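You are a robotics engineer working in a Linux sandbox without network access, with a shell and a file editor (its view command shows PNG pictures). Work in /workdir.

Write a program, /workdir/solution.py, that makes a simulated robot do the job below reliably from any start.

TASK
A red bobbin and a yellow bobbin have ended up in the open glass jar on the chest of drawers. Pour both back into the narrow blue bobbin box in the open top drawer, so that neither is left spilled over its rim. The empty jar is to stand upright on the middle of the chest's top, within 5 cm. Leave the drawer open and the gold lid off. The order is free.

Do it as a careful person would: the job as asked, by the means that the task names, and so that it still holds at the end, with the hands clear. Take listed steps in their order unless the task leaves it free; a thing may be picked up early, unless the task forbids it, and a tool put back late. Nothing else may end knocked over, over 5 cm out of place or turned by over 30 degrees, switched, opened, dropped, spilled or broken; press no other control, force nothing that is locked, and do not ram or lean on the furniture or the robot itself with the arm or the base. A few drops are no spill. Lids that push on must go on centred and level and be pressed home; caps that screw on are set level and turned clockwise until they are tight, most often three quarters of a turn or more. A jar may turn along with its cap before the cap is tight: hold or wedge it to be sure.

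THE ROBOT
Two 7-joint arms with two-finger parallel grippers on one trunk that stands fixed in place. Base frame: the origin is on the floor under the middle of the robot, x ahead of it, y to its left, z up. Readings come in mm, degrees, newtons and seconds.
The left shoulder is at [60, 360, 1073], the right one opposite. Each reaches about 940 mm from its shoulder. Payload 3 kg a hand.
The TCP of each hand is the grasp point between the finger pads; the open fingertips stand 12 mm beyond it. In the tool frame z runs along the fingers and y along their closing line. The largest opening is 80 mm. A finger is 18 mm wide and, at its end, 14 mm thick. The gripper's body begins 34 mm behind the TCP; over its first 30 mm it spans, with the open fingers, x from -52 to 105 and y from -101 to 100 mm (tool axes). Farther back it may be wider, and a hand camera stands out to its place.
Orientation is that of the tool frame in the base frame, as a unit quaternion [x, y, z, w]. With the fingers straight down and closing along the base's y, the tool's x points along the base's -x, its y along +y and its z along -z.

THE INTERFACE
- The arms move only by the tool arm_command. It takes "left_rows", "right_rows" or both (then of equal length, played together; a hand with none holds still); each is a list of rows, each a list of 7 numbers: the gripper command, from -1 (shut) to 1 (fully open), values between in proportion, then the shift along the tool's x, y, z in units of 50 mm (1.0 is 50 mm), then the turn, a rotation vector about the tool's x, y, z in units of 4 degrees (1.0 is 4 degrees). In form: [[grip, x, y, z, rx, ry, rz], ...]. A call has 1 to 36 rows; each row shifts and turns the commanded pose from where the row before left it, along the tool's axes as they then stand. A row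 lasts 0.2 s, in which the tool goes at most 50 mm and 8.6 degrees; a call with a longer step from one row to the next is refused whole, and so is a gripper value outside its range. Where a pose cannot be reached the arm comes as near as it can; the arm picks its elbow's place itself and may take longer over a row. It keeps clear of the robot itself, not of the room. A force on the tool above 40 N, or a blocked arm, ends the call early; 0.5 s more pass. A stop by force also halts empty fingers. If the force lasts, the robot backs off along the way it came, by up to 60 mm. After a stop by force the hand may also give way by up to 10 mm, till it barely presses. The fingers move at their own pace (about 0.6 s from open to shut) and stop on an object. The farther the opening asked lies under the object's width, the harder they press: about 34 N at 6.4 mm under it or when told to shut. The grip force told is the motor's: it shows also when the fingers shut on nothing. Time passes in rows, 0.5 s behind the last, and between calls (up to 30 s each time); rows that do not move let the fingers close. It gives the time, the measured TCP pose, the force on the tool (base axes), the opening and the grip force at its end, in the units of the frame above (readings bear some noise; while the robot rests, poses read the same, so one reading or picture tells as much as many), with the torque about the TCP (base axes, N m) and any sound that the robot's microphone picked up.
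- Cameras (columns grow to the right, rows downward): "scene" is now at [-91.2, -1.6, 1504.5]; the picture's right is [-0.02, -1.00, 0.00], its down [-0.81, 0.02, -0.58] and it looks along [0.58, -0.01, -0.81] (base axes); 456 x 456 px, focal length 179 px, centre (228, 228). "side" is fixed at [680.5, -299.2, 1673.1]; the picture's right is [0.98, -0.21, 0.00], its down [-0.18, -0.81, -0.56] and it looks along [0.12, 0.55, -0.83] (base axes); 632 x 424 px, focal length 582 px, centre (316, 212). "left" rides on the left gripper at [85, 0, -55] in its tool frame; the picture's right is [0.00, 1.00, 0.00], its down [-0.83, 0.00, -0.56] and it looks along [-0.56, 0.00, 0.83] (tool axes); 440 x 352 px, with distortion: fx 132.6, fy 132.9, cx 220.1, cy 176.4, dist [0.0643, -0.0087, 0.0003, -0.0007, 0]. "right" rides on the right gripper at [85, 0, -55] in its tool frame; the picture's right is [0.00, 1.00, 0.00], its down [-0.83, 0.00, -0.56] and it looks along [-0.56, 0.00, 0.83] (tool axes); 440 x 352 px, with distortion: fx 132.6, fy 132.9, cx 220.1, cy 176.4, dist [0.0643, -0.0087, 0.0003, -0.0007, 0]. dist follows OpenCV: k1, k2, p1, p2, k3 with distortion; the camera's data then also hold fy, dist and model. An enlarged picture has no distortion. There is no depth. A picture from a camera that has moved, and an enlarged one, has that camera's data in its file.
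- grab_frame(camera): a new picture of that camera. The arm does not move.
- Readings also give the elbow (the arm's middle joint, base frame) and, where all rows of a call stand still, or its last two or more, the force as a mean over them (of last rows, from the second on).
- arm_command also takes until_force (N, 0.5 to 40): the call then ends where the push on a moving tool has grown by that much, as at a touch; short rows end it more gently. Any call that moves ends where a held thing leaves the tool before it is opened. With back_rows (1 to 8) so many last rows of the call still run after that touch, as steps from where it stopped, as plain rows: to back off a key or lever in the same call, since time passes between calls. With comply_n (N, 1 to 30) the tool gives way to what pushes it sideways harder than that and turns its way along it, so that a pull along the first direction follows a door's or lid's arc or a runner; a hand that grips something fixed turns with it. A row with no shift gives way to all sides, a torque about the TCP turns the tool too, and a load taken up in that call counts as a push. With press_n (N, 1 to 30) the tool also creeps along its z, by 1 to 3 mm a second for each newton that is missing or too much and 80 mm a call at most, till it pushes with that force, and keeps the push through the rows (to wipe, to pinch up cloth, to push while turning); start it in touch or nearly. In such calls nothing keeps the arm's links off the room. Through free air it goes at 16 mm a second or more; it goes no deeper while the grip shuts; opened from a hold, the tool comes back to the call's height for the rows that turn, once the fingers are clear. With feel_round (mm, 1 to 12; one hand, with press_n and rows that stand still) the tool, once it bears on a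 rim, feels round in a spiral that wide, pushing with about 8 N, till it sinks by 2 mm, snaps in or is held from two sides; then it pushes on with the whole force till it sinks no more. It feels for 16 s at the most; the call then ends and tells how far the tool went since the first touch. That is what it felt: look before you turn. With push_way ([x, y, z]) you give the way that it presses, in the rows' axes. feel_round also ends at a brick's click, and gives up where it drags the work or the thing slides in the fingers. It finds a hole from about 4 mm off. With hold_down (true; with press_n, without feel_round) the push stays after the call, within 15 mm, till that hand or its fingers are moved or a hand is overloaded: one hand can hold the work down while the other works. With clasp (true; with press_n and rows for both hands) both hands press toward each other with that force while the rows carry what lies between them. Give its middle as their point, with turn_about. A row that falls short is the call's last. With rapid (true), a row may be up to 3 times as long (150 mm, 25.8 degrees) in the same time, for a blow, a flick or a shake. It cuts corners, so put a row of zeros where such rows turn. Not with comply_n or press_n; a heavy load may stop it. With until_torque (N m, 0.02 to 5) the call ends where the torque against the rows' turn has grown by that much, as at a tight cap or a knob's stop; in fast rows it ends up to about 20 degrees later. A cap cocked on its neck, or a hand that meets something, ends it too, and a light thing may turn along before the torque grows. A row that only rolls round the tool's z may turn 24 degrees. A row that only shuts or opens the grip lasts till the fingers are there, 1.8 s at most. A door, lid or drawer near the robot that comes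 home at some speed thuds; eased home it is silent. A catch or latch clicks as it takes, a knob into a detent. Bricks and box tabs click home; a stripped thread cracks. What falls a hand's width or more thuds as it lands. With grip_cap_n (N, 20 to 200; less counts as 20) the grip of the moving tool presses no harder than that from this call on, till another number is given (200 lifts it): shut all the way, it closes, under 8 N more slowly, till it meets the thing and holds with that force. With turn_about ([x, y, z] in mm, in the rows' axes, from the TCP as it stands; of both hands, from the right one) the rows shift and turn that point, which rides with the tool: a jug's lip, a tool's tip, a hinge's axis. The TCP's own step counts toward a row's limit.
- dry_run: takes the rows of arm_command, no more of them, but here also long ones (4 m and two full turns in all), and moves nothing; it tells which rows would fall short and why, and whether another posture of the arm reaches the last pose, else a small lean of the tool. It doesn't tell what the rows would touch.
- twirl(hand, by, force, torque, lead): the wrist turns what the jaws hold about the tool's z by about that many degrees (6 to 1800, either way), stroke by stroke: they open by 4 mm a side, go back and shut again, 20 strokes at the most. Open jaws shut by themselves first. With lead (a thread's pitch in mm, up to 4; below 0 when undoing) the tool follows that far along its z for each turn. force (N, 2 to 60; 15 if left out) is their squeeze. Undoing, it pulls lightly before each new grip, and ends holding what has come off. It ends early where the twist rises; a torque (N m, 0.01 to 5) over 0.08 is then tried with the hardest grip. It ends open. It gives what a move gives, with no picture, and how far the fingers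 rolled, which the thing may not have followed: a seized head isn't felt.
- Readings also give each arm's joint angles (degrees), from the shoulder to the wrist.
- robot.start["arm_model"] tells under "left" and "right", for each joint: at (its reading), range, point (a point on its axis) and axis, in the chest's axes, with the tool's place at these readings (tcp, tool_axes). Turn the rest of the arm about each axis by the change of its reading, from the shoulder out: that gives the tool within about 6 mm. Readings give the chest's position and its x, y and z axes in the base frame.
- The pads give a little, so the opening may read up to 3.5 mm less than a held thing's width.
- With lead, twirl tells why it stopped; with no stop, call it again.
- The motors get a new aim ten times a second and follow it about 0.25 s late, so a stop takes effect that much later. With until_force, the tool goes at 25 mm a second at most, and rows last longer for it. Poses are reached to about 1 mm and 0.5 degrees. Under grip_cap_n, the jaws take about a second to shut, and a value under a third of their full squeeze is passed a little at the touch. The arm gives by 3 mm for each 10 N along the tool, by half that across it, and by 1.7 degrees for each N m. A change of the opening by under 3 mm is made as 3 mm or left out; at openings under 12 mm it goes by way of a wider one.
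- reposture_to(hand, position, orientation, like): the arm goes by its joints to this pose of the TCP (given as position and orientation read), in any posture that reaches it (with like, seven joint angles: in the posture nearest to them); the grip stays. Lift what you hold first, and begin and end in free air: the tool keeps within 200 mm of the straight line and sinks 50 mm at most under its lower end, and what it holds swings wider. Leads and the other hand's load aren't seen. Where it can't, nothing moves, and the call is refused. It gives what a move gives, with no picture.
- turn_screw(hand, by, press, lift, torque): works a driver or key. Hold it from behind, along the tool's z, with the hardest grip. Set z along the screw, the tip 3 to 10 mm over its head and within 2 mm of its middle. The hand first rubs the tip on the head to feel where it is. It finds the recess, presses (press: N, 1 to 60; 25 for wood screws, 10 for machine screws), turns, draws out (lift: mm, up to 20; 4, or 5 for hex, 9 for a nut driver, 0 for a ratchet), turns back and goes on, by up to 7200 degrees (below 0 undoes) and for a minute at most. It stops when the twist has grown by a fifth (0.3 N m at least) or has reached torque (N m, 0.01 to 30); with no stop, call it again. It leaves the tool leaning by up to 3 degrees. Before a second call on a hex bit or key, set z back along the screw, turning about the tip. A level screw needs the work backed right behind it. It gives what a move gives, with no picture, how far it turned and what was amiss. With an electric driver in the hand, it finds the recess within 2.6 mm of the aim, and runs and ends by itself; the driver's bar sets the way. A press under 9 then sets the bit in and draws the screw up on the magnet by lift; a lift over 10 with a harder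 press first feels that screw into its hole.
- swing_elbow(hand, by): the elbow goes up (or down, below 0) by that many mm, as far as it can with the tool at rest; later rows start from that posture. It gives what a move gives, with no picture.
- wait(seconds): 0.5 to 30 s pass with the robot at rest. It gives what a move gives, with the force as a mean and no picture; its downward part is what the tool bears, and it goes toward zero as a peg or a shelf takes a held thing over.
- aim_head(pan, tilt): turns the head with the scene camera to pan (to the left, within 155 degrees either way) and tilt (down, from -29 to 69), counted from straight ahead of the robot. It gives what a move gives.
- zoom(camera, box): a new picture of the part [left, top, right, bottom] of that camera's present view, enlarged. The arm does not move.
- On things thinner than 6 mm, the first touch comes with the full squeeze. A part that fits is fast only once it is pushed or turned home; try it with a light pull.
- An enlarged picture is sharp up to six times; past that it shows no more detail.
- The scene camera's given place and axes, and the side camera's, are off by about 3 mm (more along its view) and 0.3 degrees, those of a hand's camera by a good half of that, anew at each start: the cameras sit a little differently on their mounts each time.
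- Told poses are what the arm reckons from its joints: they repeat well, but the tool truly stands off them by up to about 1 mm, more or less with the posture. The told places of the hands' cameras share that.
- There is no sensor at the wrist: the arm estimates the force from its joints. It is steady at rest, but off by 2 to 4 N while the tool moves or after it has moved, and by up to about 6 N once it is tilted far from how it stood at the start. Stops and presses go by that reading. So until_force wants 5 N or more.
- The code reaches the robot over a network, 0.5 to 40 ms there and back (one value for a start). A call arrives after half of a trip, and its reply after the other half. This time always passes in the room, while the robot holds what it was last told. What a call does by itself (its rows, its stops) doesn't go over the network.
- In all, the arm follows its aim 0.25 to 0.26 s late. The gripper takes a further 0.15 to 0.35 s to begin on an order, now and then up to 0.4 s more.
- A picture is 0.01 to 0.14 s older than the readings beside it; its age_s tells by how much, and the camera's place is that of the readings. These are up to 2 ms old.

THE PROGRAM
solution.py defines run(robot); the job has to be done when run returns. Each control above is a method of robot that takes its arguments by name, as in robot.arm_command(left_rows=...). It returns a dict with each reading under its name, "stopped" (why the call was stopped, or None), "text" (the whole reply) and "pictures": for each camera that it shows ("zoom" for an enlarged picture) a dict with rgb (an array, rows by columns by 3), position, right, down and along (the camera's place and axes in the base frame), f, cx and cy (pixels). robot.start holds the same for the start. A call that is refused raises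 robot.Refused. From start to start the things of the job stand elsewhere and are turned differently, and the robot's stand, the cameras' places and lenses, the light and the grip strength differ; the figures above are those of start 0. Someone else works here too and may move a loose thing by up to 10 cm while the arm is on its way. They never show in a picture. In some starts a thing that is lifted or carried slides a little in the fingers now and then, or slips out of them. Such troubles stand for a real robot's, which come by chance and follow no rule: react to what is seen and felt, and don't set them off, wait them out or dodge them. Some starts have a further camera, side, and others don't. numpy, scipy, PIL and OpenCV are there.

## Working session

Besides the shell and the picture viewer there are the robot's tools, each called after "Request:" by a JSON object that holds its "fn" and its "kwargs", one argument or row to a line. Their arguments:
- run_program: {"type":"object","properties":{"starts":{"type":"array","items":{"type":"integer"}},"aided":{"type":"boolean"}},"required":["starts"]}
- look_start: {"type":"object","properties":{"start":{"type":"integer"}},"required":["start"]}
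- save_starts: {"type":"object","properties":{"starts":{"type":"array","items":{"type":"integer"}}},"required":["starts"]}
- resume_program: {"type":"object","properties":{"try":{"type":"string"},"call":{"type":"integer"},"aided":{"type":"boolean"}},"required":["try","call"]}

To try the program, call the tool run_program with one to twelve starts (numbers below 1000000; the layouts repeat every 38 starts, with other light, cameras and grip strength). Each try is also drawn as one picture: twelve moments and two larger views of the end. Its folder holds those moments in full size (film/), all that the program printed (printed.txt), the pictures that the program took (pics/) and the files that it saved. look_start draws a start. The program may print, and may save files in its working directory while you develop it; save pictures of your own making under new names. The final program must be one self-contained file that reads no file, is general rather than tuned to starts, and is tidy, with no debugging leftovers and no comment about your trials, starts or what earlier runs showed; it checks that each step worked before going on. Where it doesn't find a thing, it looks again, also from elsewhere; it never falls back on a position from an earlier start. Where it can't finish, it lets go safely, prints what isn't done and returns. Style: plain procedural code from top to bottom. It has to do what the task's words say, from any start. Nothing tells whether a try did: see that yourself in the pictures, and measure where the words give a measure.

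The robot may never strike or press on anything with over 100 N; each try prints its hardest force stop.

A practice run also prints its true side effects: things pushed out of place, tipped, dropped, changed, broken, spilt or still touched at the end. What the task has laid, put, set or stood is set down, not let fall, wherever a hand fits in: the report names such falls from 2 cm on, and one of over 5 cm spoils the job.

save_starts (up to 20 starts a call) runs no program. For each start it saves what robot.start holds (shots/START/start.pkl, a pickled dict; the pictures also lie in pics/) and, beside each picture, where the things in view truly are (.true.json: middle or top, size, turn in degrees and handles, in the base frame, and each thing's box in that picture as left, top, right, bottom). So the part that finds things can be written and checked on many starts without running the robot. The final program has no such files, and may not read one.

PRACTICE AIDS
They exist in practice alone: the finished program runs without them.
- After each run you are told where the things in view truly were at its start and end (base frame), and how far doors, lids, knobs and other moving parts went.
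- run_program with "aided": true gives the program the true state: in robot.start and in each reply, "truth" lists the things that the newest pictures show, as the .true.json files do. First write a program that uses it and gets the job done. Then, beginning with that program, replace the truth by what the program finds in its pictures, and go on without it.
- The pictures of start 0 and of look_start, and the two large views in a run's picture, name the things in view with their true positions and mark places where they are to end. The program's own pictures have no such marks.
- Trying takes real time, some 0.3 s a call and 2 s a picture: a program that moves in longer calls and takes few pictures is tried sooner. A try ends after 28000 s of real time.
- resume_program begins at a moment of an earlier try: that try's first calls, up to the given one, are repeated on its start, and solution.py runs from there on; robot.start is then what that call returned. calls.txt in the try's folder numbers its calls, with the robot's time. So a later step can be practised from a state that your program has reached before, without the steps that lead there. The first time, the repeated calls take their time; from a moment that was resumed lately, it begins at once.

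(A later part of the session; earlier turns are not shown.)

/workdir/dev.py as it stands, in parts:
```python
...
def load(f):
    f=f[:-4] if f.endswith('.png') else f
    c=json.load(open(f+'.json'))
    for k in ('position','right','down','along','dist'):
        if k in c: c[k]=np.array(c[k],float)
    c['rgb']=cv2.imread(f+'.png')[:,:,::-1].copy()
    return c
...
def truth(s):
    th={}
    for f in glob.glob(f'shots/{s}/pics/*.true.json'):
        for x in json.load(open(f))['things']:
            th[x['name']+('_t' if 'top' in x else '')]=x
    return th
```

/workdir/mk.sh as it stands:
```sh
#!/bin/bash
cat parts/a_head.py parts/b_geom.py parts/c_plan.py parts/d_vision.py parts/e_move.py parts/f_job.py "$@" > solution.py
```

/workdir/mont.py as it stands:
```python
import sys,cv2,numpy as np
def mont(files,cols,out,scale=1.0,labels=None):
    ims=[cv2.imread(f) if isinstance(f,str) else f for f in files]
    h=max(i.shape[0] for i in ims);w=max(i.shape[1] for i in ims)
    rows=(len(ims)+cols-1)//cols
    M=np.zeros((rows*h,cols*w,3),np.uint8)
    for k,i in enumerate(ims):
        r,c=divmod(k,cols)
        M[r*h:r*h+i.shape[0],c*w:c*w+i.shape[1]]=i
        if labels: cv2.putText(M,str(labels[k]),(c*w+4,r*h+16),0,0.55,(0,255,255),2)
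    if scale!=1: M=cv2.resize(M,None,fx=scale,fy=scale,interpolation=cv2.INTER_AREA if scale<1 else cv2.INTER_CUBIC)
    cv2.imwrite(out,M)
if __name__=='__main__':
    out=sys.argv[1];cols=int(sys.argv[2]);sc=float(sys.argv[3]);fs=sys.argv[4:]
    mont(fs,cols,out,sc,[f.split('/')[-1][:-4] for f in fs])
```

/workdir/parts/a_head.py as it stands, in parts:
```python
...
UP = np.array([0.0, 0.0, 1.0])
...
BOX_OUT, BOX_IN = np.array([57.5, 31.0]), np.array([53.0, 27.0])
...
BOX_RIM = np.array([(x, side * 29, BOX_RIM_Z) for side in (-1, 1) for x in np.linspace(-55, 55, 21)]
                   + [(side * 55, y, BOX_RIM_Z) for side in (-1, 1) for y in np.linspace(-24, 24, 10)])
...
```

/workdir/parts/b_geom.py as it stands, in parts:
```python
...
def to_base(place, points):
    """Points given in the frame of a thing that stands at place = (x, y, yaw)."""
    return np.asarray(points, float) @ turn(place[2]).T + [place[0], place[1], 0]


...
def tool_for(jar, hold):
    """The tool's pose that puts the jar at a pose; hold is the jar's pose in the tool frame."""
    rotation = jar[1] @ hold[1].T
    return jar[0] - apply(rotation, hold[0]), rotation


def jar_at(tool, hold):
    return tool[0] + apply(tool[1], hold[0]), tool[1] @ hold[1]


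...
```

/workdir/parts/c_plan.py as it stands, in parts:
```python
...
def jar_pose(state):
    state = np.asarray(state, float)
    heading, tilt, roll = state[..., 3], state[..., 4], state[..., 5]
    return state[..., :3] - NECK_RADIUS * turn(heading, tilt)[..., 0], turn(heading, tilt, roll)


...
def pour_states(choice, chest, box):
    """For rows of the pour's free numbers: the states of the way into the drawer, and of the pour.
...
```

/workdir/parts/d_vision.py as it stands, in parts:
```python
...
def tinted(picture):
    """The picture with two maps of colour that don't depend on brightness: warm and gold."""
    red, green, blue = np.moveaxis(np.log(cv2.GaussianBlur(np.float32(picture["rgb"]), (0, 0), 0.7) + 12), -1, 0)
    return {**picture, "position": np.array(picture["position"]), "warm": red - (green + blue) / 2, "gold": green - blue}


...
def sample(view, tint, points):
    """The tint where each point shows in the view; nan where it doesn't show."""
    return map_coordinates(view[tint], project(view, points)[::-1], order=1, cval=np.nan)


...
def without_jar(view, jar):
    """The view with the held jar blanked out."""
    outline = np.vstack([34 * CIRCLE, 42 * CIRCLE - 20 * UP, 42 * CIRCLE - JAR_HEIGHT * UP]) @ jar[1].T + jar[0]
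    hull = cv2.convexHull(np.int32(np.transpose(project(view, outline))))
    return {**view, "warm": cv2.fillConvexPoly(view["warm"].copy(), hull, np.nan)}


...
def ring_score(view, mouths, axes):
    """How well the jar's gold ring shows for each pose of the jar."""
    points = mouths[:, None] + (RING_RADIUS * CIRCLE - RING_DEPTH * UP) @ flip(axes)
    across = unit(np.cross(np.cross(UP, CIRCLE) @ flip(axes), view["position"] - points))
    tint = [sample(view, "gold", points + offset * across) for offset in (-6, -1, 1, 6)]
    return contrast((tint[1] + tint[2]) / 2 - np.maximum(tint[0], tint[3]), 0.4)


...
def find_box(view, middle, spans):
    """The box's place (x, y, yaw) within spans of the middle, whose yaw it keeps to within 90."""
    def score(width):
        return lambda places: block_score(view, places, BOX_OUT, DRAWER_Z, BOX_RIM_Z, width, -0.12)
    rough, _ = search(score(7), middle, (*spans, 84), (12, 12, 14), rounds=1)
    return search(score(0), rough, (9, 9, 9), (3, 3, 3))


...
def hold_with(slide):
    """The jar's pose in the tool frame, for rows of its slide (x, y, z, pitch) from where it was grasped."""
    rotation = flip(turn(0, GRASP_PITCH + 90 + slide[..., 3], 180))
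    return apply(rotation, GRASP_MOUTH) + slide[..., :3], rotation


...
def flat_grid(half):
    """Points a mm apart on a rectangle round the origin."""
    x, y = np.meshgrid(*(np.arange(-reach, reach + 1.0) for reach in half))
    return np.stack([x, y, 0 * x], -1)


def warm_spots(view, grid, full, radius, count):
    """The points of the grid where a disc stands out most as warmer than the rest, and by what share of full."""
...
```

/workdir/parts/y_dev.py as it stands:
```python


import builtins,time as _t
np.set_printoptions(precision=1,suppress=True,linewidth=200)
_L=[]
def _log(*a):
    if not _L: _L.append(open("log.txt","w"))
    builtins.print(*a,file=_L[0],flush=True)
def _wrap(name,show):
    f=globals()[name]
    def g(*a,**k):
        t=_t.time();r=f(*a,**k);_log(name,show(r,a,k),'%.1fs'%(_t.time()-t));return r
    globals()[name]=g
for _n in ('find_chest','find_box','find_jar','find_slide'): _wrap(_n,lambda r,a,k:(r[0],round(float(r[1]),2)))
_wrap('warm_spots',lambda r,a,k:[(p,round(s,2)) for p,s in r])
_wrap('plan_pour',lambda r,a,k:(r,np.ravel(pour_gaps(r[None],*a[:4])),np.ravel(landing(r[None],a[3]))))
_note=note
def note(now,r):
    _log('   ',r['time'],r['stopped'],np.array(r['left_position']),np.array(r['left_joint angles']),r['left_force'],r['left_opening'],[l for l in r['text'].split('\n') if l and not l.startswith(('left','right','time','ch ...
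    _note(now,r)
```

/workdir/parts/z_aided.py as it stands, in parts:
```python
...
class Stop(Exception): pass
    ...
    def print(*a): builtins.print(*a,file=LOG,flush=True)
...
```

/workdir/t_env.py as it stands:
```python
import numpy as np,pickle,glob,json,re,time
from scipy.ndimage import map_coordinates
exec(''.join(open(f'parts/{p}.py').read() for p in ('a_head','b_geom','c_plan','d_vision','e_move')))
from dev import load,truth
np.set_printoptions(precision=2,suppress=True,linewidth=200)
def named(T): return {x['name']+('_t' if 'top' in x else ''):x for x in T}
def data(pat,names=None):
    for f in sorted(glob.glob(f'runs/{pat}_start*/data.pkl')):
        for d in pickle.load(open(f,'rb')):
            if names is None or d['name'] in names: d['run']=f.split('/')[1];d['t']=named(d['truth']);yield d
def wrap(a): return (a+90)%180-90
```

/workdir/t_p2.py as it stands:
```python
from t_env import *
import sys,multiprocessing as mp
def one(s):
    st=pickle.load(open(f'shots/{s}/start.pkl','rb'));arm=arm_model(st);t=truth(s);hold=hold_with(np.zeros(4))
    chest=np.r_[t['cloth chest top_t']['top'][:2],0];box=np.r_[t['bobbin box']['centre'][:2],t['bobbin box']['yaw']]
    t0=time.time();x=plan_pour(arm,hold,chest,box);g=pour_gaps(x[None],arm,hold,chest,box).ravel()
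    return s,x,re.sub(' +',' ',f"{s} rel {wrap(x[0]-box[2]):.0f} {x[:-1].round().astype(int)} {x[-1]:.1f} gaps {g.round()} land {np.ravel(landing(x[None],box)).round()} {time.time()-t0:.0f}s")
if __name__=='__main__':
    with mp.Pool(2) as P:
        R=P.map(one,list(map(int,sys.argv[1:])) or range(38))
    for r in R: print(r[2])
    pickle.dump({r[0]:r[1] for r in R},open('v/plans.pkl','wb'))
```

```bash
cd /workdir && export OMP_NUM_THREADS=1 OPENBLAS_NUM_THREADS=1 && time python3 t_p2.py; cp v/plans.pkl v/plans_j6.pkl
```

```text
0 rel -31 [ 62 -40 -62 -5 14 -17 3 655 3 18 11] 0.8 gaps [14. 5. 11.] land [17. 68. 59. 16.] 19s
1 rel -28 [174 34 34 -10 6 -39 10 648 9 25 89] 0.5 gaps [21. 5. 36.] land [21. 71. 79. 30.] 19s
2 rel -31 [172 32 32 8 -9 39 -10 649 9 25 76] 0.4 gaps [21. 5. 23.] land [21. 71. 73. 31.] 19s
3 rel -22 [107 -19 -17 -11 3 -29 7 646 8 16 35] 0.7 gaps [23. 5. 20.] land [21. 69. 88. 18.] 19s
4 rel 22 [118 -21 -10 13 3 33 4 646 9 18 58] 0.7 gaps [22. 5. 21.] land [21. 71. 83. 20.] 18s
5 rel -27 [281 -12 -13 -10 5 -32 5 649 7 35 5] 0.2 gaps [19. 5. 14.] land [21. 70. 70. 23.] 19s
6 rel -23 [164 3 21 11 -3 38 -4 646 8 9 79] 0.5 gaps [23. 5. 17.] land [20. 70. 80. 27.] 19s
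7 rel -1 [160 0 20 -14 5 -30 -2 646 10 19 84] 0.5 gaps [22. 5. 24.] land [22. 68. 83. 17.] 19s
8 rel -16 [101 -18 -17 -13 5 -30 2 646 9 16 34] 0.7 gaps [22. 5. 24.] land [22. 69. 87. 18.] 20s
9 rel 22 [ 84 -19 -19 -14 -3 -37 -3 646 9 9 8] 0.9 gaps [24. 5. 19.] land [21. 72. 82. 23.] 19s
10 rel 56 [ 57 -32 -70 -40 -17 3 -17 658 0 20 23] 0.9 gaps [20. 5. 16.] land [17. 53. 53. 19.] 18s
11 rel -17 [ 99 -14 -14 13 -1 31 -5 646 9 16 6] 0.8 gaps [23. 5. 25.] land [21. 69. 87. 18.] 19s
12 rel 22 [ 86 -8 -8 -14 -3 -38 -3 646 9 26 3] 0.8 gaps [21. 5. 22.] land [21. 72. 78. 24.] 19s
13 rel 20 [ 80 3 4 12 2 29 5 646 8 17 -9] 0.8 gaps [22. 5. 26.] land [21. 69. 87. 17.] 19s
14 rel -17 [290 0 1 0 -1 -27 3 646 7 22 -3] 0.5 gaps [16. 6. 15.] land [19. 55. 84. 27.] 19s
15 rel 22 [113 -14 -10 13 3 34 4 646 9 18 54] 0.7 gaps [22. 5. 24.] land [21. 72. 81. 20.] 19s
16 rel 22 [ 64 -19 -19 -13 -3 -35 -3 646 9 9 -22] 0.8 gaps [24. 5. 25.] land [21. 71. 81. 22.] 20s
17 rel -16 [ 77 -11 -11 -13 4 -31 1 646 9 16 -9] 0.6 gaps [22. 5. 28.] land [21. 69. 88. 18.] 20s
18 rel 22 [104 -25 -20 -13 -3 -37 -3 646 9 9 40] 0.6 gaps [22. 5. 22.] land [21. 71. 81. 25.] 19s
19 rel -40 [169 -8 5 2 15 -25 15 671 0 35 86] 0.5 gaps [16. 18. 15.] land [18. 64. 64. 27.] 19s
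20 rel -56 [ 90 -38 -37 23 17 0 17 651 4 9 41] 0.6 gaps [17. 5. 13.] land [17. 53. 53. 22.] 17s
21 rel 13 [ 65 -40 -56 -42 4 -39 -11 652 4 18 15] 0.8 gaps [19. 5. 14.] land [18. 98. 95. 14.] 19s
22 rel 22 [ 65 -14 -14 -14 -3 -38 -7 646 9 19 1] 0.6 gaps [22. 5. 19.] land [21. 72. 89. 24.] 19s
23 rel 21 [108 -18 -15 -13 -3 -37 -6 646 9 22 44] 0.5 gaps [21. 5. 17.] land [21. 71. 90. 24.] 19s
24 rel 26 [110 -22 -17 15 4 40 9 647 8 26 42] 0.7 gaps [21. 5. 28.] land [20. 71. 81. 25.] 18s
25 rel -24 [133 -2 4 -11 3 -31 3 647 8 18 52] 0.7 gaps [21. 5. 33.] land [20. 70. 74. 20.] 18s
26 rel -12 [ 64 -40 -61 42 -11 6 -11 654 2 18 14] 0.8 gaps [14. 5. 11.] land [17. 97. 61. 1.] 20s
27 rel -22 [132 13 13 14 -3 37 -3 646 9 16 69] 0.5 gaps [22. 5. 38.] land [21. 72. 81. 24.] 18s
28 rel 31 [ 56 7 -2 -8 -9 -39 -10 649 8 35 -29] 0.5 gaps [21. 5. 15.] land [21. 70. 72. 32.] 19s
29 rel -22 [173 20 32 -11 3 -38 6 646 8 13 87] 0.8 gaps [21. 5. 19.] land [21. 69. 88. 27.] 19s
30 rel 22 [ 83 -19 -19 14 3 35 3 646 9 9 19] 0.8 gaps [24. 5. 25.] land [21. 72. 80. 22.] 20s
31 rel -22 [104 -20 -20 -12 3 -28 7 646 8 16 39] 0.5 gaps [22. 5. 16.] land [21. 70. 88. 17.] 19s
32 rel -54 [123 -39 -1 -22 -16 0 -16 651 4 2 60] 0.6 gaps [16. 5. 13.] land [17. 53. 53. 22.] 19s
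33 rel 13 [ 91 -37 -36 16 2 35 0 646 10 14 42] 0.6 gaps [22. 5. 16.] land [22. 70. 91. 20.] 19s
34 rel -20 [ 89 -9 -8 12 -3 30 -3 646 8 17 0] 0.9 gaps [24. 5. 22.] land [22. 69. 87. 18.] 18s
35 rel 22 [ 92 -28 -27 13 3 37 3 646 9 11 35] 0.6 gaps [23. 5. 25.] land [21. 71. 83. 24.] 19s
36 rel 26 [ 85 -38 -40 15 5 39 8 647 9 15 42] 0.7 gaps [22. 5. 17.] land [21. 71. 80. 24.] 18s
37 rel -48 [110 -27 -13 15 15 -10 15 651 5 3 44] 0.6 gaps [21. 5. 16.] land [18. 57. 56. 25.] 18s
real	6m14.895s
user	11m49.254s
sys	0m0.197s
```

```bash
cd /workdir && ./mk.sh parts/y_dev.py && cat runs/011_start26/printed.txt | head; head -5 runs/011_start26/calls.txt | cut -c1-200; ls runs/011_start26/film
```

```text
bobbins 1 True True
1 3.3 s arm_command
2 4.7 s reposture_to
3 4.8 s grab_frame
4 30.2 s reposture_to
5 30.2 s grab_frame
00_0s.png
01_30s.png
02_37s.png
03_48s.png
04_56s.png
05_61s.png
06_66s.png
07_72s.png
08_81s.png
09_93s.png
10_99s.png
11_103s.png
```

Request:
{"fn": "run_program", "kwargs": {
  "starts": [36,37,38,39,40,41,42,43,44,45,48,52]
}}

```text
start 36: the program ran to its end; ended at 102 s after 48 calls; force stops 0; side effects: none; picture: runs/012_start36/film.png
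truly, at the start (base frame, mm): button jar middle [800.0, 73.0, 896.0], turned -90.0 degrees; bobbin box top [645.0, 364.0, 638.0], turned -121.0 degrees; cloth chest top top [898.0, 270.0, 850.0], turned -90.0 degrees; bobbin box middle [645.0, 364.0, 643.0], turned -121.0 degrees; thread bobbin middle [800.0, 60.0, 860.0], turned -90.0 degrees
truly, at the end (base frame, mm): button jar middle [897.0, 264.0, 896.0], turned -87.0 degrees; bobbin box top [645.0, 364.0, 638.0], turned -121.0 degrees; cloth chest top top [898.0, 270.0, 850.0], turned -90.0 degrees; thread bobbin middle [633.0, 352.0, 650.0], turned 22.0 degrees; bobbin box middle [645.0, 364.0, 643.0], turned -121.0 degrees; thread bobbin middle [633.0, 375.0, 645.0], turned -73.0 degrees; top cloth chest drawer middle [523.0, 270.0, 684.0], slid to 310.0 (shut 0.0, open 313.0)
truly, parts that move: top cloth chest drawer slides from 0 (shut) to 313 (open) mm: 310 at the start, 310 to 310 on the way, 310 at the end; middle cloth chest drawer slides from 0 (shut) to 313 (open) mm: 0 at the start, 0 to 0 on the way, 0 at the end
bobbins 2 True True

start 37: the program ran to its end; ended at 105 s after 46 calls; force stops 0; side effects: none; picture: runs/012_start37/film.png
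truly, at the start (base frame, mm): button jar middle [629.0, 150.0, 896.0], turned -90.0 degrees; bobbin box top [541.0, 296.0, 638.0], turned 158.0 degrees; cloth chest top top [798.0, 270.0, 850.0], turned -90.0 degrees; thread bobbin middle [629.0, 163.0, 860.0], turned -90.0 degrees; bobbin box middle [541.0, 296.0, 643.0], turned 158.0 degrees; thread bobbin middle [629.0, 137.0, 860.0], turned -90.0 degrees; jar lid middle [729.0, 30.0, 857.0], turned -90.0 degrees
truly, at the end (base frame, mm): button jar middle [797.0, 266.0, 896.0], turned -89.0 degrees; bobbin box top [541.0, 296.0, 638.0], turned 158.0 degrees; cloth chest top top [798.0, 270.0, 850.0], turned -90.0 degrees; thread bobbin middle [520.0, 312.0, 650.0], turned -36.0 degrees; bobbin box middle [541.0, 296.0, 643.0], turned 158.0 degrees; thread bobbin middle [501.0, 293.0, 649.0], turned -167.0 degrees; jar lid middle [729.0, 30.0, 857.0], turned -90.0 degrees; top cloth chest drawer middle [422.0, 270.0, 684.0], slid to 310.0 (shut 0.0, open 313.0)
truly, parts that move: top cloth chest drawer slides from 0 (shut) to 313 (open) mm: 310 at the start, 310 to 310 on the way, 310 at the end; middle cloth chest drawer slides from 0 (shut) to 313 (open) mm: 0 at the start, 0 to 0 on the way, 0 at the end
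bobbins 2 True True

start 38: the program ran to its end; ended at 100 s after 48 calls; force stops 0; side effects: none; picture: runs/012_start38/film.png
truly, at the start (base frame, mm): button jar middle [700.0, 108.0, 896.0], turned -90.0 degrees; bobbin box top [568.0, 292.0, 638.0], turned 93.0 degrees; cloth chest top top [798.0, 270.0, 850.0], turned -90.0 degrees; thread bobbin middle [700.0, 121.0, 860.0], turned -90.0 degrees; bobbin box middle [568.0, 292.0, 643.0], turned 93.0 degrees; thread bobbin middle [700.0, 95.0, 860.0], turned -90.0 degrees; jar lid middle [800.0, -12.0, 857.0], turned -90.0 degrees
truly, at the end (base frame, mm): button jar middle [795.0, 272.0, 896.0], turned -87.0 degrees; bobbin box top [568.0, 292.0, 638.0], turned 93.0 degrees; cloth chest top top [798.0, 270.0, 850.0], turned -90.0 degrees; thread bobbin middle [564.0, 294.0, 645.0], turned 108.0 degrees; bobbin box middle [568.0, 292.0, 643.0], turned 93.0 degrees; thread bobbin middle [585.0, 316.0, 650.0], turned -63.0 degrees; top cloth chest drawer middle [423.0, 270.0, 684.0], slid to 310.0 (shut 0.0, open 313.0); jar lid middle [800.0, -12.0, 857.0], turned -90.0 degrees
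truly, parts that move: top cloth chest drawer slides from 0 (shut) to 313 (open) mm: 310 at the start, 310 to 310 on the way, 310 at the end; middle cloth chest drawer slides from 0 (shut) to 313 (open) mm: 0 at the start, 0 to 0 on the way, 0 at the end
bobbins 2 True True

start 39: the program ran to its end; ended at 103 s after 44 calls; force stops 0; side effects: none; picture: runs/012_start39/film.png
truly, at the start (base frame, mm): button jar middle [750.0, 77.0, 896.0], turned -90.0 degrees; bobbin box top [552.0, 359.0, 638.0], turned -158.0 degrees; cloth chest top top [848.0, 270.0, 850.0], turned -90.0 degrees; thread bobbin middle [750.0, 90.0, 860.0], turned -90.0 degrees; bobbin box middle [552.0, 359.0, 643.0], turned -158.0 degrees; thread bobbin middle [750.0, 64.0, 860.0], turned -90.0 degrees
truly, at the end (base frame, mm): button jar middle [849.0, 263.0, 896.0], turned -89.0 degrees; bobbin box top [552.0, 359.0, 638.0], turned -158.0 degrees; cloth chest top top [848.0, 270.0, 850.0], turned -90.0 degrees; thread bobbin middle [516.0, 354.0, 645.0], turned 115.0 degrees; bobbin box middle [552.0, 359.0, 643.0], turned -158.0 degrees; thread bobbin middle [569.0, 383.0, 649.0], turned 107.0 degrees; top cloth chest drawer middle [473.0, 270.0, 684.0], slid to 310.0 (shut 0.0, open 313.0)
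truly, parts that move: top cloth chest drawer slides from 0 (shut) to 313 (open) mm: 310 at the start, 310 to 310 on the way, 310 at the end; middle cloth chest drawer slides from 0 (shut) to 313 (open) mm: 0 at the start, 0 to 0 on the way, 0 at the end
bobbins 2 True True

start 40: the program ran to its end; ended at 104 s after 46 calls; force stops 0; side effects: none; picture: runs/012_start40/film.png
truly, at the start (base frame, mm): button jar middle [700.0, 112.0, 896.0], turned -90.0 degrees; bobbin box top [503.0, 370.0, 638.0], turned 23.0 degrees; cloth chest top top [798.0, 270.0, 850.0], turned -90.0 degrees; thread bobbin middle [700.0, 125.0, 860.0], turned -90.0 degrees; bobbin box middle [503.0, 370.0, 643.0], turned 23.0 degrees; thread bobbin middle [700.0, 99.0, 860.0], turned -90.0 degrees; jar lid middle [800.0, -8.0, 857.0], turned -90.0 degrees
truly, at the end (base frame, mm): button jar middle [795.0, 256.0, 896.0], turned -90.0 degrees; bobbin box top [503.0, 370.0, 638.0], turned 23.0 degrees; cloth chest top top [798.0, 270.0, 850.0], turned -90.0 degrees; thread bobbin middle [483.0, 381.0, 645.0], turned 65.0 degrees; bobbin box middle [503.0, 370.0, 643.0], turned 23.0 degrees; thread bobbin middle [473.0, 338.0, 649.0], turned 50.0 degrees; top cloth chest drawer middle [422.0, 270.0, 684.0], slid to 310.0 (shut 0.0, open 313.0)
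truly, parts that move: top cloth chest drawer slides from 0 (shut) to 313 (open) mm: 310 at the start, 310 to 310 on the way, 310 at the end; middle cloth chest drawer slides from 0 (shut) to 313 (open) mm: 0 at the start, 0 to 0 on the way, 0 at the end
bobbins 2 True True

start 41: the program ran to its end; ended at 102 s after 47 calls; force stops 0; side effects: none; picture: runs/012_start41/film.png
truly, at the start (base frame, mm): button jar middle [700.0, 82.0, 896.0], turned -90.0 degrees; bobbin box top [500.0, 356.0, 638.0], turned 129.0 degrees; cloth chest top top [798.0, 270.0, 850.0], turned -90.0 degrees; thread bobbin middle [700.0, 95.0, 860.0], turned -90.0 degrees; bobbin box middle [500.0, 356.0, 643.0], turned 129.0 degrees; thread bobbin middle [700.0, 69.0, 860.0], turned -90.0 degrees; jar lid middle [800.0, -38.0, 857.0], turned -90.0 degrees; top cloth chest drawer middle [423.0, 270.0, 684.0], slid to 310.0 (shut 0.0, open 313.0)
truly, at the end (base frame, mm): button jar middle [799.0, 265.0, 896.0], turned -77.0 degrees; bobbin box top [500.0, 356.0, 638.0], turned 129.0 degrees; cloth chest top top [798.0, 270.0, 850.0], turned -90.0 degrees; thread bobbin middle [481.0, 396.0, 649.0], turned 103.0 degrees; bobbin box middle [500.0, 356.0, 643.0], turned 129.0 degrees; thread bobbin middle [500.0, 381.0, 650.0], turned 64.0 degrees; top cloth chest drawer middle [423.0, 270.0, 684.0], slid to 310.0 (shut 0.0, open 313.0)
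truly, parts that move: top cloth chest drawer slides from 0 (shut) to 313 (open) mm: 310 at the start, 310 to 310 on the way, 310 at the end; middle cloth chest drawer slides from 0 (shut) to 313 (open) mm: 0 at the start, 0 to 0 on the way, 0 at the end
bobbins 2 True True

start 42: the program ran to its end; ended at 100 s after 46 calls; force stops 0; side effects: none; picture: runs/012_start42/film.png
truly, at the start (base frame, mm): button jar middle [750.0, 118.0, 896.0], turned -90.0 degrees; bobbin box top [557.0, 351.0, 638.0], turned -84.0 degrees; cloth chest top top [848.0, 270.0, 850.0], turned -90.0 degrees; thread bobbin middle [750.0, 131.0, 860.0], turned -90.0 degrees; bobbin box middle [557.0, 351.0, 643.0], turned -84.0 degrees; thread bobbin middle [750.0, 105.0, 860.0], turned -90.0 degrees; jar lid middle [850.0, -2.0, 857.0], turned -90.0 degrees
truly, at the end (base frame, mm): button jar middle [849.0, 265.0, 896.0], turned -89.0 degrees; bobbin box top [557.0, 351.0, 638.0], turned -84.0 degrees; cloth chest top top [848.0, 270.0, 850.0], turned -90.0 degrees; thread bobbin middle [562.0, 353.0, 650.0], turned -70.0 degrees; bobbin box middle [557.0, 351.0, 643.0], turned -84.0 degrees; thread bobbin middle [552.0, 375.0, 645.0], turned 165.0 degrees; top cloth chest drawer middle [473.0, 270.0, 684.0], slid to 310.0 (shut 0.0, open 313.0)
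truly, parts that move: top cloth chest drawer slides from 0 (shut) to 313 (open) mm: 310 at the start, 310 to 310 on the way, 310 at the end; middle cloth chest drawer slides from 0 (shut) to 313 (open) mm: 0 at the start, 0 to 0 on the way, 0 at the end
bobbins 2 True True

start 43: the program ran to its end; ended at 107 s after 44 calls; force stops 0; side effects: none; picture: runs/012_start43/film.png
truly, at the start (base frame, mm): button jar middle [767.0, 150.0, 896.0], turned -90.0 degrees; bobbin box top [545.0, 418.0, 638.0], turned -52.0 degrees; cloth chest top top [898.0, 270.0, 850.0], turned -90.0 degrees; thread bobbin middle [767.0, 163.0, 860.0], turned -90.0 degrees; bobbin box middle [545.0, 418.0, 643.0], turned -52.0 degrees; thread bobbin middle [767.0, 137.0, 860.0], turned -90.0 degrees; jar lid middle [867.0, 30.0, 857.0], turned -90.0 degrees
truly, at the end (base frame, mm): button jar middle [896.0, 267.0, 896.0], turned -90.0 degrees; bobbin box top [545.0, 418.0, 638.0], turned -52.0 degrees; cloth chest top top [898.0, 270.0, 850.0], turned -90.0 degrees; thread bobbin middle [561.0, 379.0, 645.0], turned 143.0 degrees; bobbin box middle [545.0, 418.0, 643.0], turned -52.0 degrees; thread bobbin middle [555.0, 414.0, 645.0], turned -132.0 degrees; top cloth chest drawer middle [522.0, 270.0, 684.0], slid to 310.0 (shut 0.0, open 313.0)
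truly, parts that move: top cloth chest drawer slides from 0 (shut) to 313 (open) mm: 310 at the start, 310 to 310 on the way, 310 at the end; middle cloth chest drawer slides from 0 (shut) to 313 (open) mm: 0 at the start, 0 to 0 on the way, 0 at the end
bobbins 2 True True

start 44: the program ran to its end; ended at 312 s after 152 calls; force stops 0; side effects: none; picture: runs/012_start44/film.png
truly, at the start (base frame, mm): button jar middle [780.0, 150.0, 896.0], turned -90.0 degrees; bobbin box top [561.0, 287.0, 638.0], turned 7.0 degrees; cloth chest top top [848.0, 270.0, 850.0], turned -90.0 degrees; thread bobbin middle [780.0, 163.0, 860.0], turned -90.0 degrees; bobbin box middle [561.0, 287.0, 643.0], turned 7.0 degrees; thread bobbin middle [780.0, 137.0, 860.0], turned -90.0 degrees; jar lid middle [880.0, 30.0, 857.0], turned -90.0 degrees
truly, at the end (base frame, mm): button jar middle [846.0, 269.0, 896.0], turned -90.0 degrees; bobbin box top [561.0, 287.0, 638.0], turned 7.0 degrees; cloth chest top top [848.0, 270.0, 850.0], turned -90.0 degrees; thread bobbin middle [859.0, 287.0, 860.0], turned -90.0 degrees; bobbin box middle [561.0, 287.0, 643.0], turned 7.0 degrees; thread bobbin middle [869.0, 269.0, 860.0], turned -90.0 degrees; top cloth chest drawer middle [472.0, 270.0, 684.0], slid to 310.0 (shut 0.0, open 313.0); jar lid middle [880.0, 30.0, 857.0], turned -90.0 degrees
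truly, parts that move: top cloth chest drawer slides from 0 (shut) to 313 (open) mm: 310 at the start, 310 to 310 on the way, 310 at the end; middle cloth chest drawer slides from 0 (shut) to 313 (open) mm: 0 at the start, 0 to 0 on the way, 0 at the end
Setback: the box isn't where it was
Setback: the box isn't where it was
Setback: the box isn't where it was
Setback: the box isn't where it was
bobbins 0 False True

start 45: the program ran to its end; ended at 107 s after 46 calls; force stops 0; side effects: none; picture: runs/012_start45/film.png
truly, at the start (base frame, mm): button jar middle [743.0, 150.0, 896.0], turned -90.0 degrees; bobbin box top [609.0, 290.0, 638.0], turned 161.0 degrees; cloth chest top top [898.0, 270.0, 850.0], turned -90.0 degrees; thread bobbin middle [743.0, 163.0, 860.0], turned -90.0 degrees; bobbin box middle [609.0, 290.0, 643.0], turned 161.0 degrees; thread bobbin middle [743.0, 137.0, 860.0], turned -90.0 degrees; jar lid middle [843.0, 30.0, 857.0], turned -90.0 degrees
truly, at the end (base frame, mm): button jar middle [897.0, 268.0, 896.0], turned -90.0 degrees; bobbin box top [609.0, 290.0, 638.0], turned 161.0 degrees; cloth chest top top [898.0, 270.0, 850.0], turned -90.0 degrees; thread bobbin middle [598.0, 285.0, 645.0], turned -77.0 degrees; bobbin box middle [609.0, 290.0, 643.0], turned 161.0 degrees; thread bobbin middle [589.0, 312.0, 650.0], turned 2.0 degrees; top cloth chest drawer middle [523.0, 270.0, 684.0], slid to 310.0 (shut 0.0, open 313.0); jar lid middle [843.0, 30.0, 857.0], turned -90.0 degrees
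truly, parts that move: top cloth chest drawer slides from 0 (shut) to 313 (open) mm: 310 at the start, 310 to 310 on the way, 310 at the end; middle cloth chest drawer slides from 0 (shut) to 313 (open) mm: 0 at the start, 0 to 0 on the way, 0 at the end
bobbins 2 True True

start 48: the program ran to its end; ended at 100 s after 48 calls; force stops 0; side effects: none; picture: runs/012_start48/film.png
truly, at the start (base frame, mm): button jar middle [809.0, 150.0, 896.0], turned -90.0 degrees; bobbin box top [716.0, 319.0, 638.0], turned 1.0 degrees; cloth chest top top [948.0, 270.0, 850.0], turned -90.0 degrees; bobbin box middle [716.0, 319.0, 643.0], turned 1.0 degrees
truly, at the end (base frame, mm): button jar middle [948.0, 273.0, 896.0], turned -90.0 degrees; bobbin box top [716.0, 319.0, 638.0], turned 1.0 degrees; cloth chest top top [948.0, 270.0, 850.0], turned -90.0 degrees; thread bobbin middle [730.0, 330.0, 645.0], turned -97.0 degrees; bobbin box middle [716.0, 319.0, 643.0], turned 1.0 degrees; thread bobbin middle [740.0, 311.0, 650.0], turned 42.0 degrees; jar lid middle [909.0, 30.0, 857.0], turned -90.0 degrees; top cloth chest drawer middle [573.0, 270.0, 684.0], slid to 310.0 (shut 0.0, open 313.0)
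truly, parts that move: top cloth chest drawer slides from 0 (shut) to 313 (open) mm: 310 at the start, 310 to 310 on the way, 310 at the end; middle cloth chest drawer slides from 0 (shut) to 313 (open) mm: 0 at the start, 0 to 0 on the way, 0 at the end
bobbins 2 True True

start 52: the program ran to its end; ended at 99 s after 48 calls; force stops 0; side effects: none; picture: runs/012_start52/film.png
truly, at the start (base frame, mm): button jar middle [700.0, 120.0, 896.0], turned -90.0 degrees; bobbin box top [470.0, 436.0, 638.0], turned -53.0 degrees; cloth chest top top [798.0, 270.0, 850.0], turned -90.0 degrees; thread bobbin middle [700.0, 133.0, 860.0], turned -90.0 degrees; bobbin box middle [470.0, 436.0, 643.0], turned -53.0 degrees; thread bobbin middle [700.0, 107.0, 860.0], turned -90.0 degrees; jar lid middle [800.0, 0.0, 857.0], turned -90.0 degrees
truly, at the end (base frame, mm): button jar middle [801.0, 275.0, 896.0], turned -89.0 degrees; bobbin box top [470.0, 436.0, 638.0], turned -53.0 degrees; cloth chest top top [798.0, 270.0, 850.0], turned -90.0 degrees; thread bobbin middle [480.0, 448.0, 645.0], turned -62.0 degrees; bobbin box middle [470.0, 436.0, 643.0], turned -53.0 degrees; thread bobbin middle [466.0, 469.0, 645.0], turned -21.0 degrees; top cloth chest drawer middle [422.0, 270.0, 684.0], slid to 310.0 (shut 0.0, open 313.0)
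truly, parts that move: top cloth chest drawer slides from 0 (shut) to 313 (open) mm: 310 at the start, 310 to 310 on the way, 310 at the end; middle cloth chest drawer slides from 0 (shut) to 313 (open) mm: 0 at the start, 0 to 0 on the way, 0 at the end
bobbins 2 True True
```

```bash
cd /workdir && grep -v '^   ' runs/012_start44/log.txt | head -14 | cut -c1-200; for f in runs/01[12]_start*/log.txt; do echo -n "${f:9:7} "; grep find_box $f | sed 's/.*), \(.*\)) .*/\1/' | tr '\n' ' '; echo -n ' jar '; grep find_jar $f | sed 's/.*), \(.*\)) .*/\1/' | tr '\n' ' '; echo; done | cut -c1-150; python3 mont.py v/m.png 4 1 $(ls runs/012_start44/pics/*left.png | sed -n '8,9p') $(ls runs/012_start39/pics/*left.png | sed -n '8,9p')
```

```text
find_chest (array([851.2, 270.6,   0.4]), 0.44) 0.1s
find_box (array([563.5, 287. ,   7.3]), 0.61) 0.4s
plan_pour (array([165. ,   2.7,  21.7,  13. ,  -2.5,  36.9,  -5.6, 646.2,   8.6,   9.1,  96.9,   0.5]), array([21.9,  5. , 17. ]), array([20.4, 71.3, 85.7, 24.1])) 90.0s
find_jar (array([780.3, 148.6]), 0.43) 0.7s
find_jar (array([780.3, 148.6]), 0.33) 0.5s
find_jar (array([779.6, 148.6]), 0.37) 0.4s
find_jar (array([780.7, 149.7]), 0.59) 0.4s
find_slide (array([-3.4,  0.2,  3.4,  0.5]), 0.67) 0.6s
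find_slide (array([-3.2, -0.6,  2.6,  0.5]), 0.63) 0.5s
find_box (array([563.4, 286.5,   4.2]), 0.26) 0.3s
plan_pour (array([162.2,   5.3,  20.8,  13.9,  -2.8,  37.3,  -3.5, 646. ,   8.9,  11.5,  98. ,   0.5]), array([23. ,  5. , 19.5]), array([20.8, 72.2, 81.3, 23.3])) 10.1s
find_slide (array([-3.2, -0.4,  2.4,  0. ]), 0.64) 0.1s
find_box (array([563.8, 282.3, -42. ]), 0.05) 0.1s
find_slide (array([-3.4,  0.2,  2.6, -1. ]), 0.67) 0.1s
start24 0.63 0.63 0.33 0.61  jar 0.6 0.41 0.48 0.67 0.31 
start25 0.63 0.6 0.42 0.55  jar 0.57 0.37 0.41 0.7 0.34 
start26 0.65 0.66 0.37 0.54  jar 0.63 0.4 0.38 0.7 0.37 
start27 0.6 0.42 0.38 0.55  jar 0.19 0.01 0.01 0.0 0.43 0.31 0.36 0.63 0.23 
start28 0.68 0.52 0.44 0.58  jar 0.49 0.42 0.46 0.68 0.29 
start29 0.68 0.36 0.24 0.54  jar 0.59 0.36 0.4 0.63 0.38 
start30 0.64 0.59 0.44 0.54  jar 0.47 0.38 0.47 0.66 0.33 
start31 0.62 0.63 0.63 0.39 0.52  jar 0.63 0.43 0.48 0.69 0.62 0.44 0.49 0.68 0.34 
start32 0.63 0.51 0.65 0.52 0.32 0.51  jar 0.56 0.44 0.5 0.7 0.34 0.24 0.24 0.16 0.42 0.32 0.49 0.69 0.31 
start33 0.61 0.62 0.36 0.49  jar 0.4 0.41 0.44 0.63 0.38 
start34 0.7 0.51 0.37 0.57  jar 0.59 0.36 0.37 0.52 0.28 
start35 0.63 0.62 0.45 0.58  jar 0.61 0.4 0.43 0.58 0.41 
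start36 0.58 0.6 0.45 0.54  jar 0.48 0.35 0.38 0.67 0.35 
start37 0.68 0.66 0.41 0.58  jar 0.65 0.44 0.49 0.68 0.37 
start38 0.58 0.59 0.43 0.48  jar 0.61 0.4 0.38 0.63 0.4 
start39 0.61 0.36 0.25 0.56  jar 0.56 0.35 0.4 0.64 0.25 
start40 0.67 0.42 0.27 0.58  jar 0.56 0.36 0.36 0.61 0.35 
start41 0.66 0.62 0.44 0.61  jar 0.58 0.3 0.32 0.6 0.25 
start42 0.63 0.61 0.36 0.59  jar 0.55 0.39 0.44 0.71 0.27 
start43 0.64 0.62 0.42 0.55  jar 0.55 0.44 0.47 0.63 0.33 
start44 0.61 0.26 0.05 0.61 0.28 0.06 0.61 0.3 0.05 0.62 0.27 0.08 0.56  jar 0.43 0.33 0.37 0.59 0.24 0.1 0.2 0.13 0.39 0.21 0.36 0.57 0.25 0.1 0.2 0.
start45 0.64 0.51 0.3 0.59  jar 0.55 0.44 0.41 0.7 0.39 
start48 0.62 0.69 0.57 0.43  jar 0.36 0.47 0.48 0.67 0.41 
start52 0.63 0.6 0.49 0.55  jar 0.59 0.37 0.42 0.68 0.3 
```

View /workdir/v/m.png

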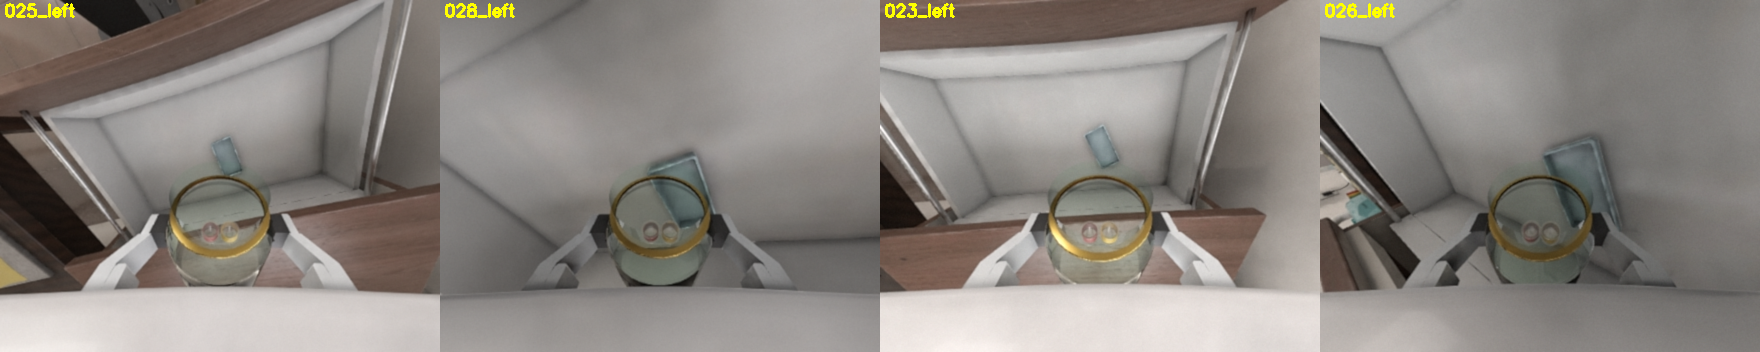

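```bash
cd /workdir && cat > t_vis.py <<'E'
from t_env import *
P=pickle.load(open('v/plans_j6.pkl','rb'));hold=hold_with(np.zeros(4))
def cam(tool):
    R=tool[1];return dict(position=tool[0]+R@[85,0,-55],right=R@[0,1,0],down=R@[-.83,0,-.56],along=R@[-.56,0,.83],f=132.6,fy=132.9,cx=220,cy=176,dist=[.0643,-.0087],warm=np.ones((352,440),np.float32))
out=[]
for s in range(38):
    t=truth(s);chest=np.r_[t['cloth chest top_t']['top'][:2],0];box=np.r_[t['bobbin box']['centre'][:2],t['bobbin box']['yaw']]
    way,pour=[[x[0] for x in L] for L in pour_states(P[s][None],chest,box)]
    row=[]
    for st in [way[1],(way[1]+way[2])/2]+[way[2]+(pour[0]-way[2])*f for f in (0,.5,.75,1)]:
        T=tool_for(jar_pose(st),hold);v=without_jar(cam(T),jar_at(T,hold))
        row.append(int(100*np.isfinite(sample(v,'warm',to_base(box,BOX_RIM*[1.1,1.15,1]))).mean()))
    out.append(f'{s}:{row}')
print(' '.join(out))
for r in sorted(glob.glob('runs/012_*'))[:12]:
    s=int(r.split('start')[1]);t=truth(s%38);J=np.array(t['button jar']['centre'][:2]);F=[f for f in sorted(glob.glob(r+'/pics/*.png')) if '000_' not in f][2:6];o=[]
    for f in F:
        v=tinted(load(f));g=(flat_grid((50,50))*3).reshape(-1,3)+[*J,943];sc=ring_score(v,g,np.eye(3));d=np.linalg.norm(g[:,:2]-J,axis=1)
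        o.append((round(float(sc[d<8].max()),2),round(float(sc[(d>12)].max()),2),round(float(sc[d>60].max()),2)))
    print(s,o)
E
python3 t_vis.py
```

```text
0:[100, 100, 74, 61, 56, 51] 1:[45, 40, 20, 61, 67, 59] 2:[53, 56, 50, 64, 69, 59] 3:[98, 87, 67, 64, 56, 46] 4:[87, 75, 58, 61, 56, 54] 5:[100, 96, 72, 62, 54, 53] 6:[53, 45, 24, 46, 56, 53] 7:[51, 46, 30, 48, 56, 40] 8:[100, 91, 70, 61, 51, 40] 9:[100, 98, 70, 61, 56, 54] 10:[100, 100, 82, 74, 66, 61] 11:[100, 98, 67, 54, 46, 43] 12:[100, 96, 72, 59, 56, 53] 13:[100, 93, 69, 59, 51, 48] 14:[95, 83, 61, 59, 58, 53] 15:[95, 79, 61, 61, 56, 53] 16:[98, 90, 74, 64, 59, 54] 17:[100, 98, 69, 54, 46, 41] 18:[100, 88, 64, 59, 59, 54] 19:[46, 38, 11, 56, 66, 67] 20:[100, 100, 77, 70, 67, 64] 21:[100, 100, 70, 53, 48, 45] 22:[100, 98, 72, 61, 58, 53] 23:[100, 85, 62, 61, 56, 53] 24:[100, 87, 62, 64, 59, 58] 25:[80, 74, 61, 64, 62, 51] 26:[100, 100, 66, 54, 46, 41] 27:[77, 72, 66, 67, 64, 53] 28:[95, 85, 67, 67, 62, 58] 29:[46, 40, 11, 45, 64, 56] 30:[100, 98, 70, 61, 56, 54] 31:[100, 88, 69, 62, 54, 43] 32:[90, 75, 54, 61, 62, 66] 33:[100, 100, 70, 56, 54, 53] 34:[100, 96, 69, 56, 51, 46] 35:[100, 96, 69, 61, 58, 54] 36:[100, 100, 74, 62, 59, 59] 37:[100, 87, 66, 67, 66, 62]
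36 [(0.45, 0.04, 0.03), (0.31, 0.02, 0.01), (0.36, 0.03, 0.03), (0.6, 0.05, 0.03)]
37 [(0.62, 0.04, 0.04), (0.41, 0.03, 0.02), (0.47, 0.04, 0.03), (0.65, 0.07, 0.03)]
38 [(0.54, 0.03, 0.03), (0.37, 0.02, 0.01), (0.36, 0.04, 0.02), (0.59, 0.06, 0.03)]
39 [(0.52, 0.04, 0.02), (0.31, 0.02, 0.01), (0.37, 0.03, 0.03), (0.57, 0.06, 0.03)]
40 [(0.5, 0.04, 0.03), (0.34, 0.02, 0.01), (0.33, 0.03, 0.03), (0.59, 0.06, 0.04)]
41 [(0.54, 0.04, 0.02), (0.3, 0.02, 0.01), (0.3, 0.05, 0.02), (0.58, 0.07, 0.03)]
42 [(0.51, 0.04, 0.02), (0.33, 0.02, 0.01), (0.42, 0.04, 0.02), (0.64, 0.05, 0.03)]
43 [(0.49, 0.04, 0.04), (0.4, 0.03, 0.03), (0.45, 0.05, 0.05), (0.62, 0.06, 0.04)]
44 [(0.4, 0.03, 0.02), (0.3, 0.02, 0.02), (0.34, 0.03, 0.02), (0.57, 0.06, 0.03)]
45 [(0.5, 0.06, 0.06), (0.41, 0.02, 0.02), (0.39, 0.05, 0.04), (0.67, 0.08, 0.03)]
48 [(0.35, 0.06, 0.06), (0.47, 0.02, 0.02), (0.46, 0.04, 0.04), (0.66, 0.07, 0.04)]
52 [(0.55, 0.04, 0.02), (0.36, 0.02, 0.02), (0.42, 0.04, 0.03), (0.64, 0.07, 0.03)]
```

```bash
cd /workdir && sed -n 14,22p runs/011_start31/log.txt | cut -c1-330; cat > t_v5.py <<'E'
from t_env import *
for r in sorted(glob.glob('runs/01[0-2]_*')):
    s=int(r.split('start')[1]);t=truth(s%38);b=t['bobbin box'];box=np.r_[b['centre'][:2],b['yaw']]
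    v=tinted(load(sorted(glob.glob(r+'/pics/*zoom.png'))[-1]));box,sc=find_box(v,box,(40,40))
    g=to_base(box,flat_grid(BOX_IN)+648*UP);w,y=sample(v,'warm',g),sample(v,'gold',g)
    w=w-np.median(w);y=y-np.median(y)
    print(s,int((w-y>0.5).sum()),int((y>0.6).sum()),[round(x[1],2) for x in warm_spots(v,g,0.2,9,3)],end=' | ')
E
python3 t_v5.py
```

```text
    37.1 None [696.1 148.1 903.4] [  43.5   36.6  -12.6  112.7 -108.1   67.   -26.9] [-0.6, 0.0, -1.5] 71.2 []
    38.5 stopped in row 4 (left hand): the held thing left the tool; the commanded pose is now the measured one [694.4 147.  943.8] [  43.8   31.2  -13.   114.9 -107.8   66.3  -30.2] [0.2, 1.2, -4.1] 61.5 ['stopped in row 4 (left hand): the held thing left the tool; the commanded pose is now the measured one']
    39.6 None [694.7 146.7 943.8] [  43.8   31.2  -12.9  114.8 -107.8   66.3  -30.1] [0.5, 1.2, -4.2] 79.5 []
    42.4 None [ 604.1   94.8 1024.3] [ 50.8  15.5  -8.3 125.9 -99.7  74.4 -37.7] [1.3, 0.2, -3.6] 79.5 []
    43.1 None [ 604.2   94.8 1024.2] [ 50.8  15.6  -8.3 125.8 -99.8  74.5 -37.7] [1.1, 0.0, -3.5] 79.5 []
    46.1 None [ 559.5  299.7 1150.5] [  4.  -10.3   2.8 118.5   0.3  71.8   6.6] [-1.4, -0.8, -0.3] 79.5 []
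find_chest (array([848.9, 267.6,   0.2]), 0.45) 0.3s
find_box (array([550.7, 302.1, -53.8]), 0.63) 1.3s
plan_pour (array([105.1, -18.3, -18.6,  11.2,  -2.5,  28.4,  -5.6, 646. ,   8.3,  15.7,  40.5,   0.6]), array([22.2,  4.9, 25.6]), array([20.9, 68.8, 87.3, 17.5])) 41.7s
23 0 0 [0.73, 0.71, 0.08] | 24 0 0 [0.83, 0.76, 0.07] | 25 0 126 [0.83, 0.81, 0.09] | 26 138 0 [0.9, 0.4, 0.06] | 27 128 129 [0.98, 0.29, 0.06] | 28 0 134 [0.83, 0.81, 0.08] | 29 0 0 [0.84, 0.79, 0.11] | 30 126 0 [0.81, 0.78, 0.07] | 31 0 0 [0.81, 0.79, 0.09] | 32 0 0 [0.77, 0.74, 0.08] | 33 0 0 [0.74, 0.73, 0.06] | 34 137 0 [0.84, 0.78, 0.05] | 35 0 123 [0.81, 0.73, 0.08] | 36 125 0 [0.83, 0.8, 0.06] | 37 132 136 [0.85, 0.81, 0.17] | 38 0 107 [0.87, 0.74, 0.06] | 39 0 116 [0.8, 0.78, 0.04] | 40 0 126 [0.83, 0.8, 0.08] | 41 137 128 [0.81, 0.81, 0.09] | 42 129 0 [0.8, 0.8, 0.06] | 43 0 0 [0.86, 0.85, 0.08] | 44 0 0 [0.08, 0.06, 0.04] | 45 0 128 [0.85, 0.81, 0.09] | 48 0 118 [0.85, 0.73, 0.1] | 52 0 0 [0.86, 0.84, 0.08] | 
```

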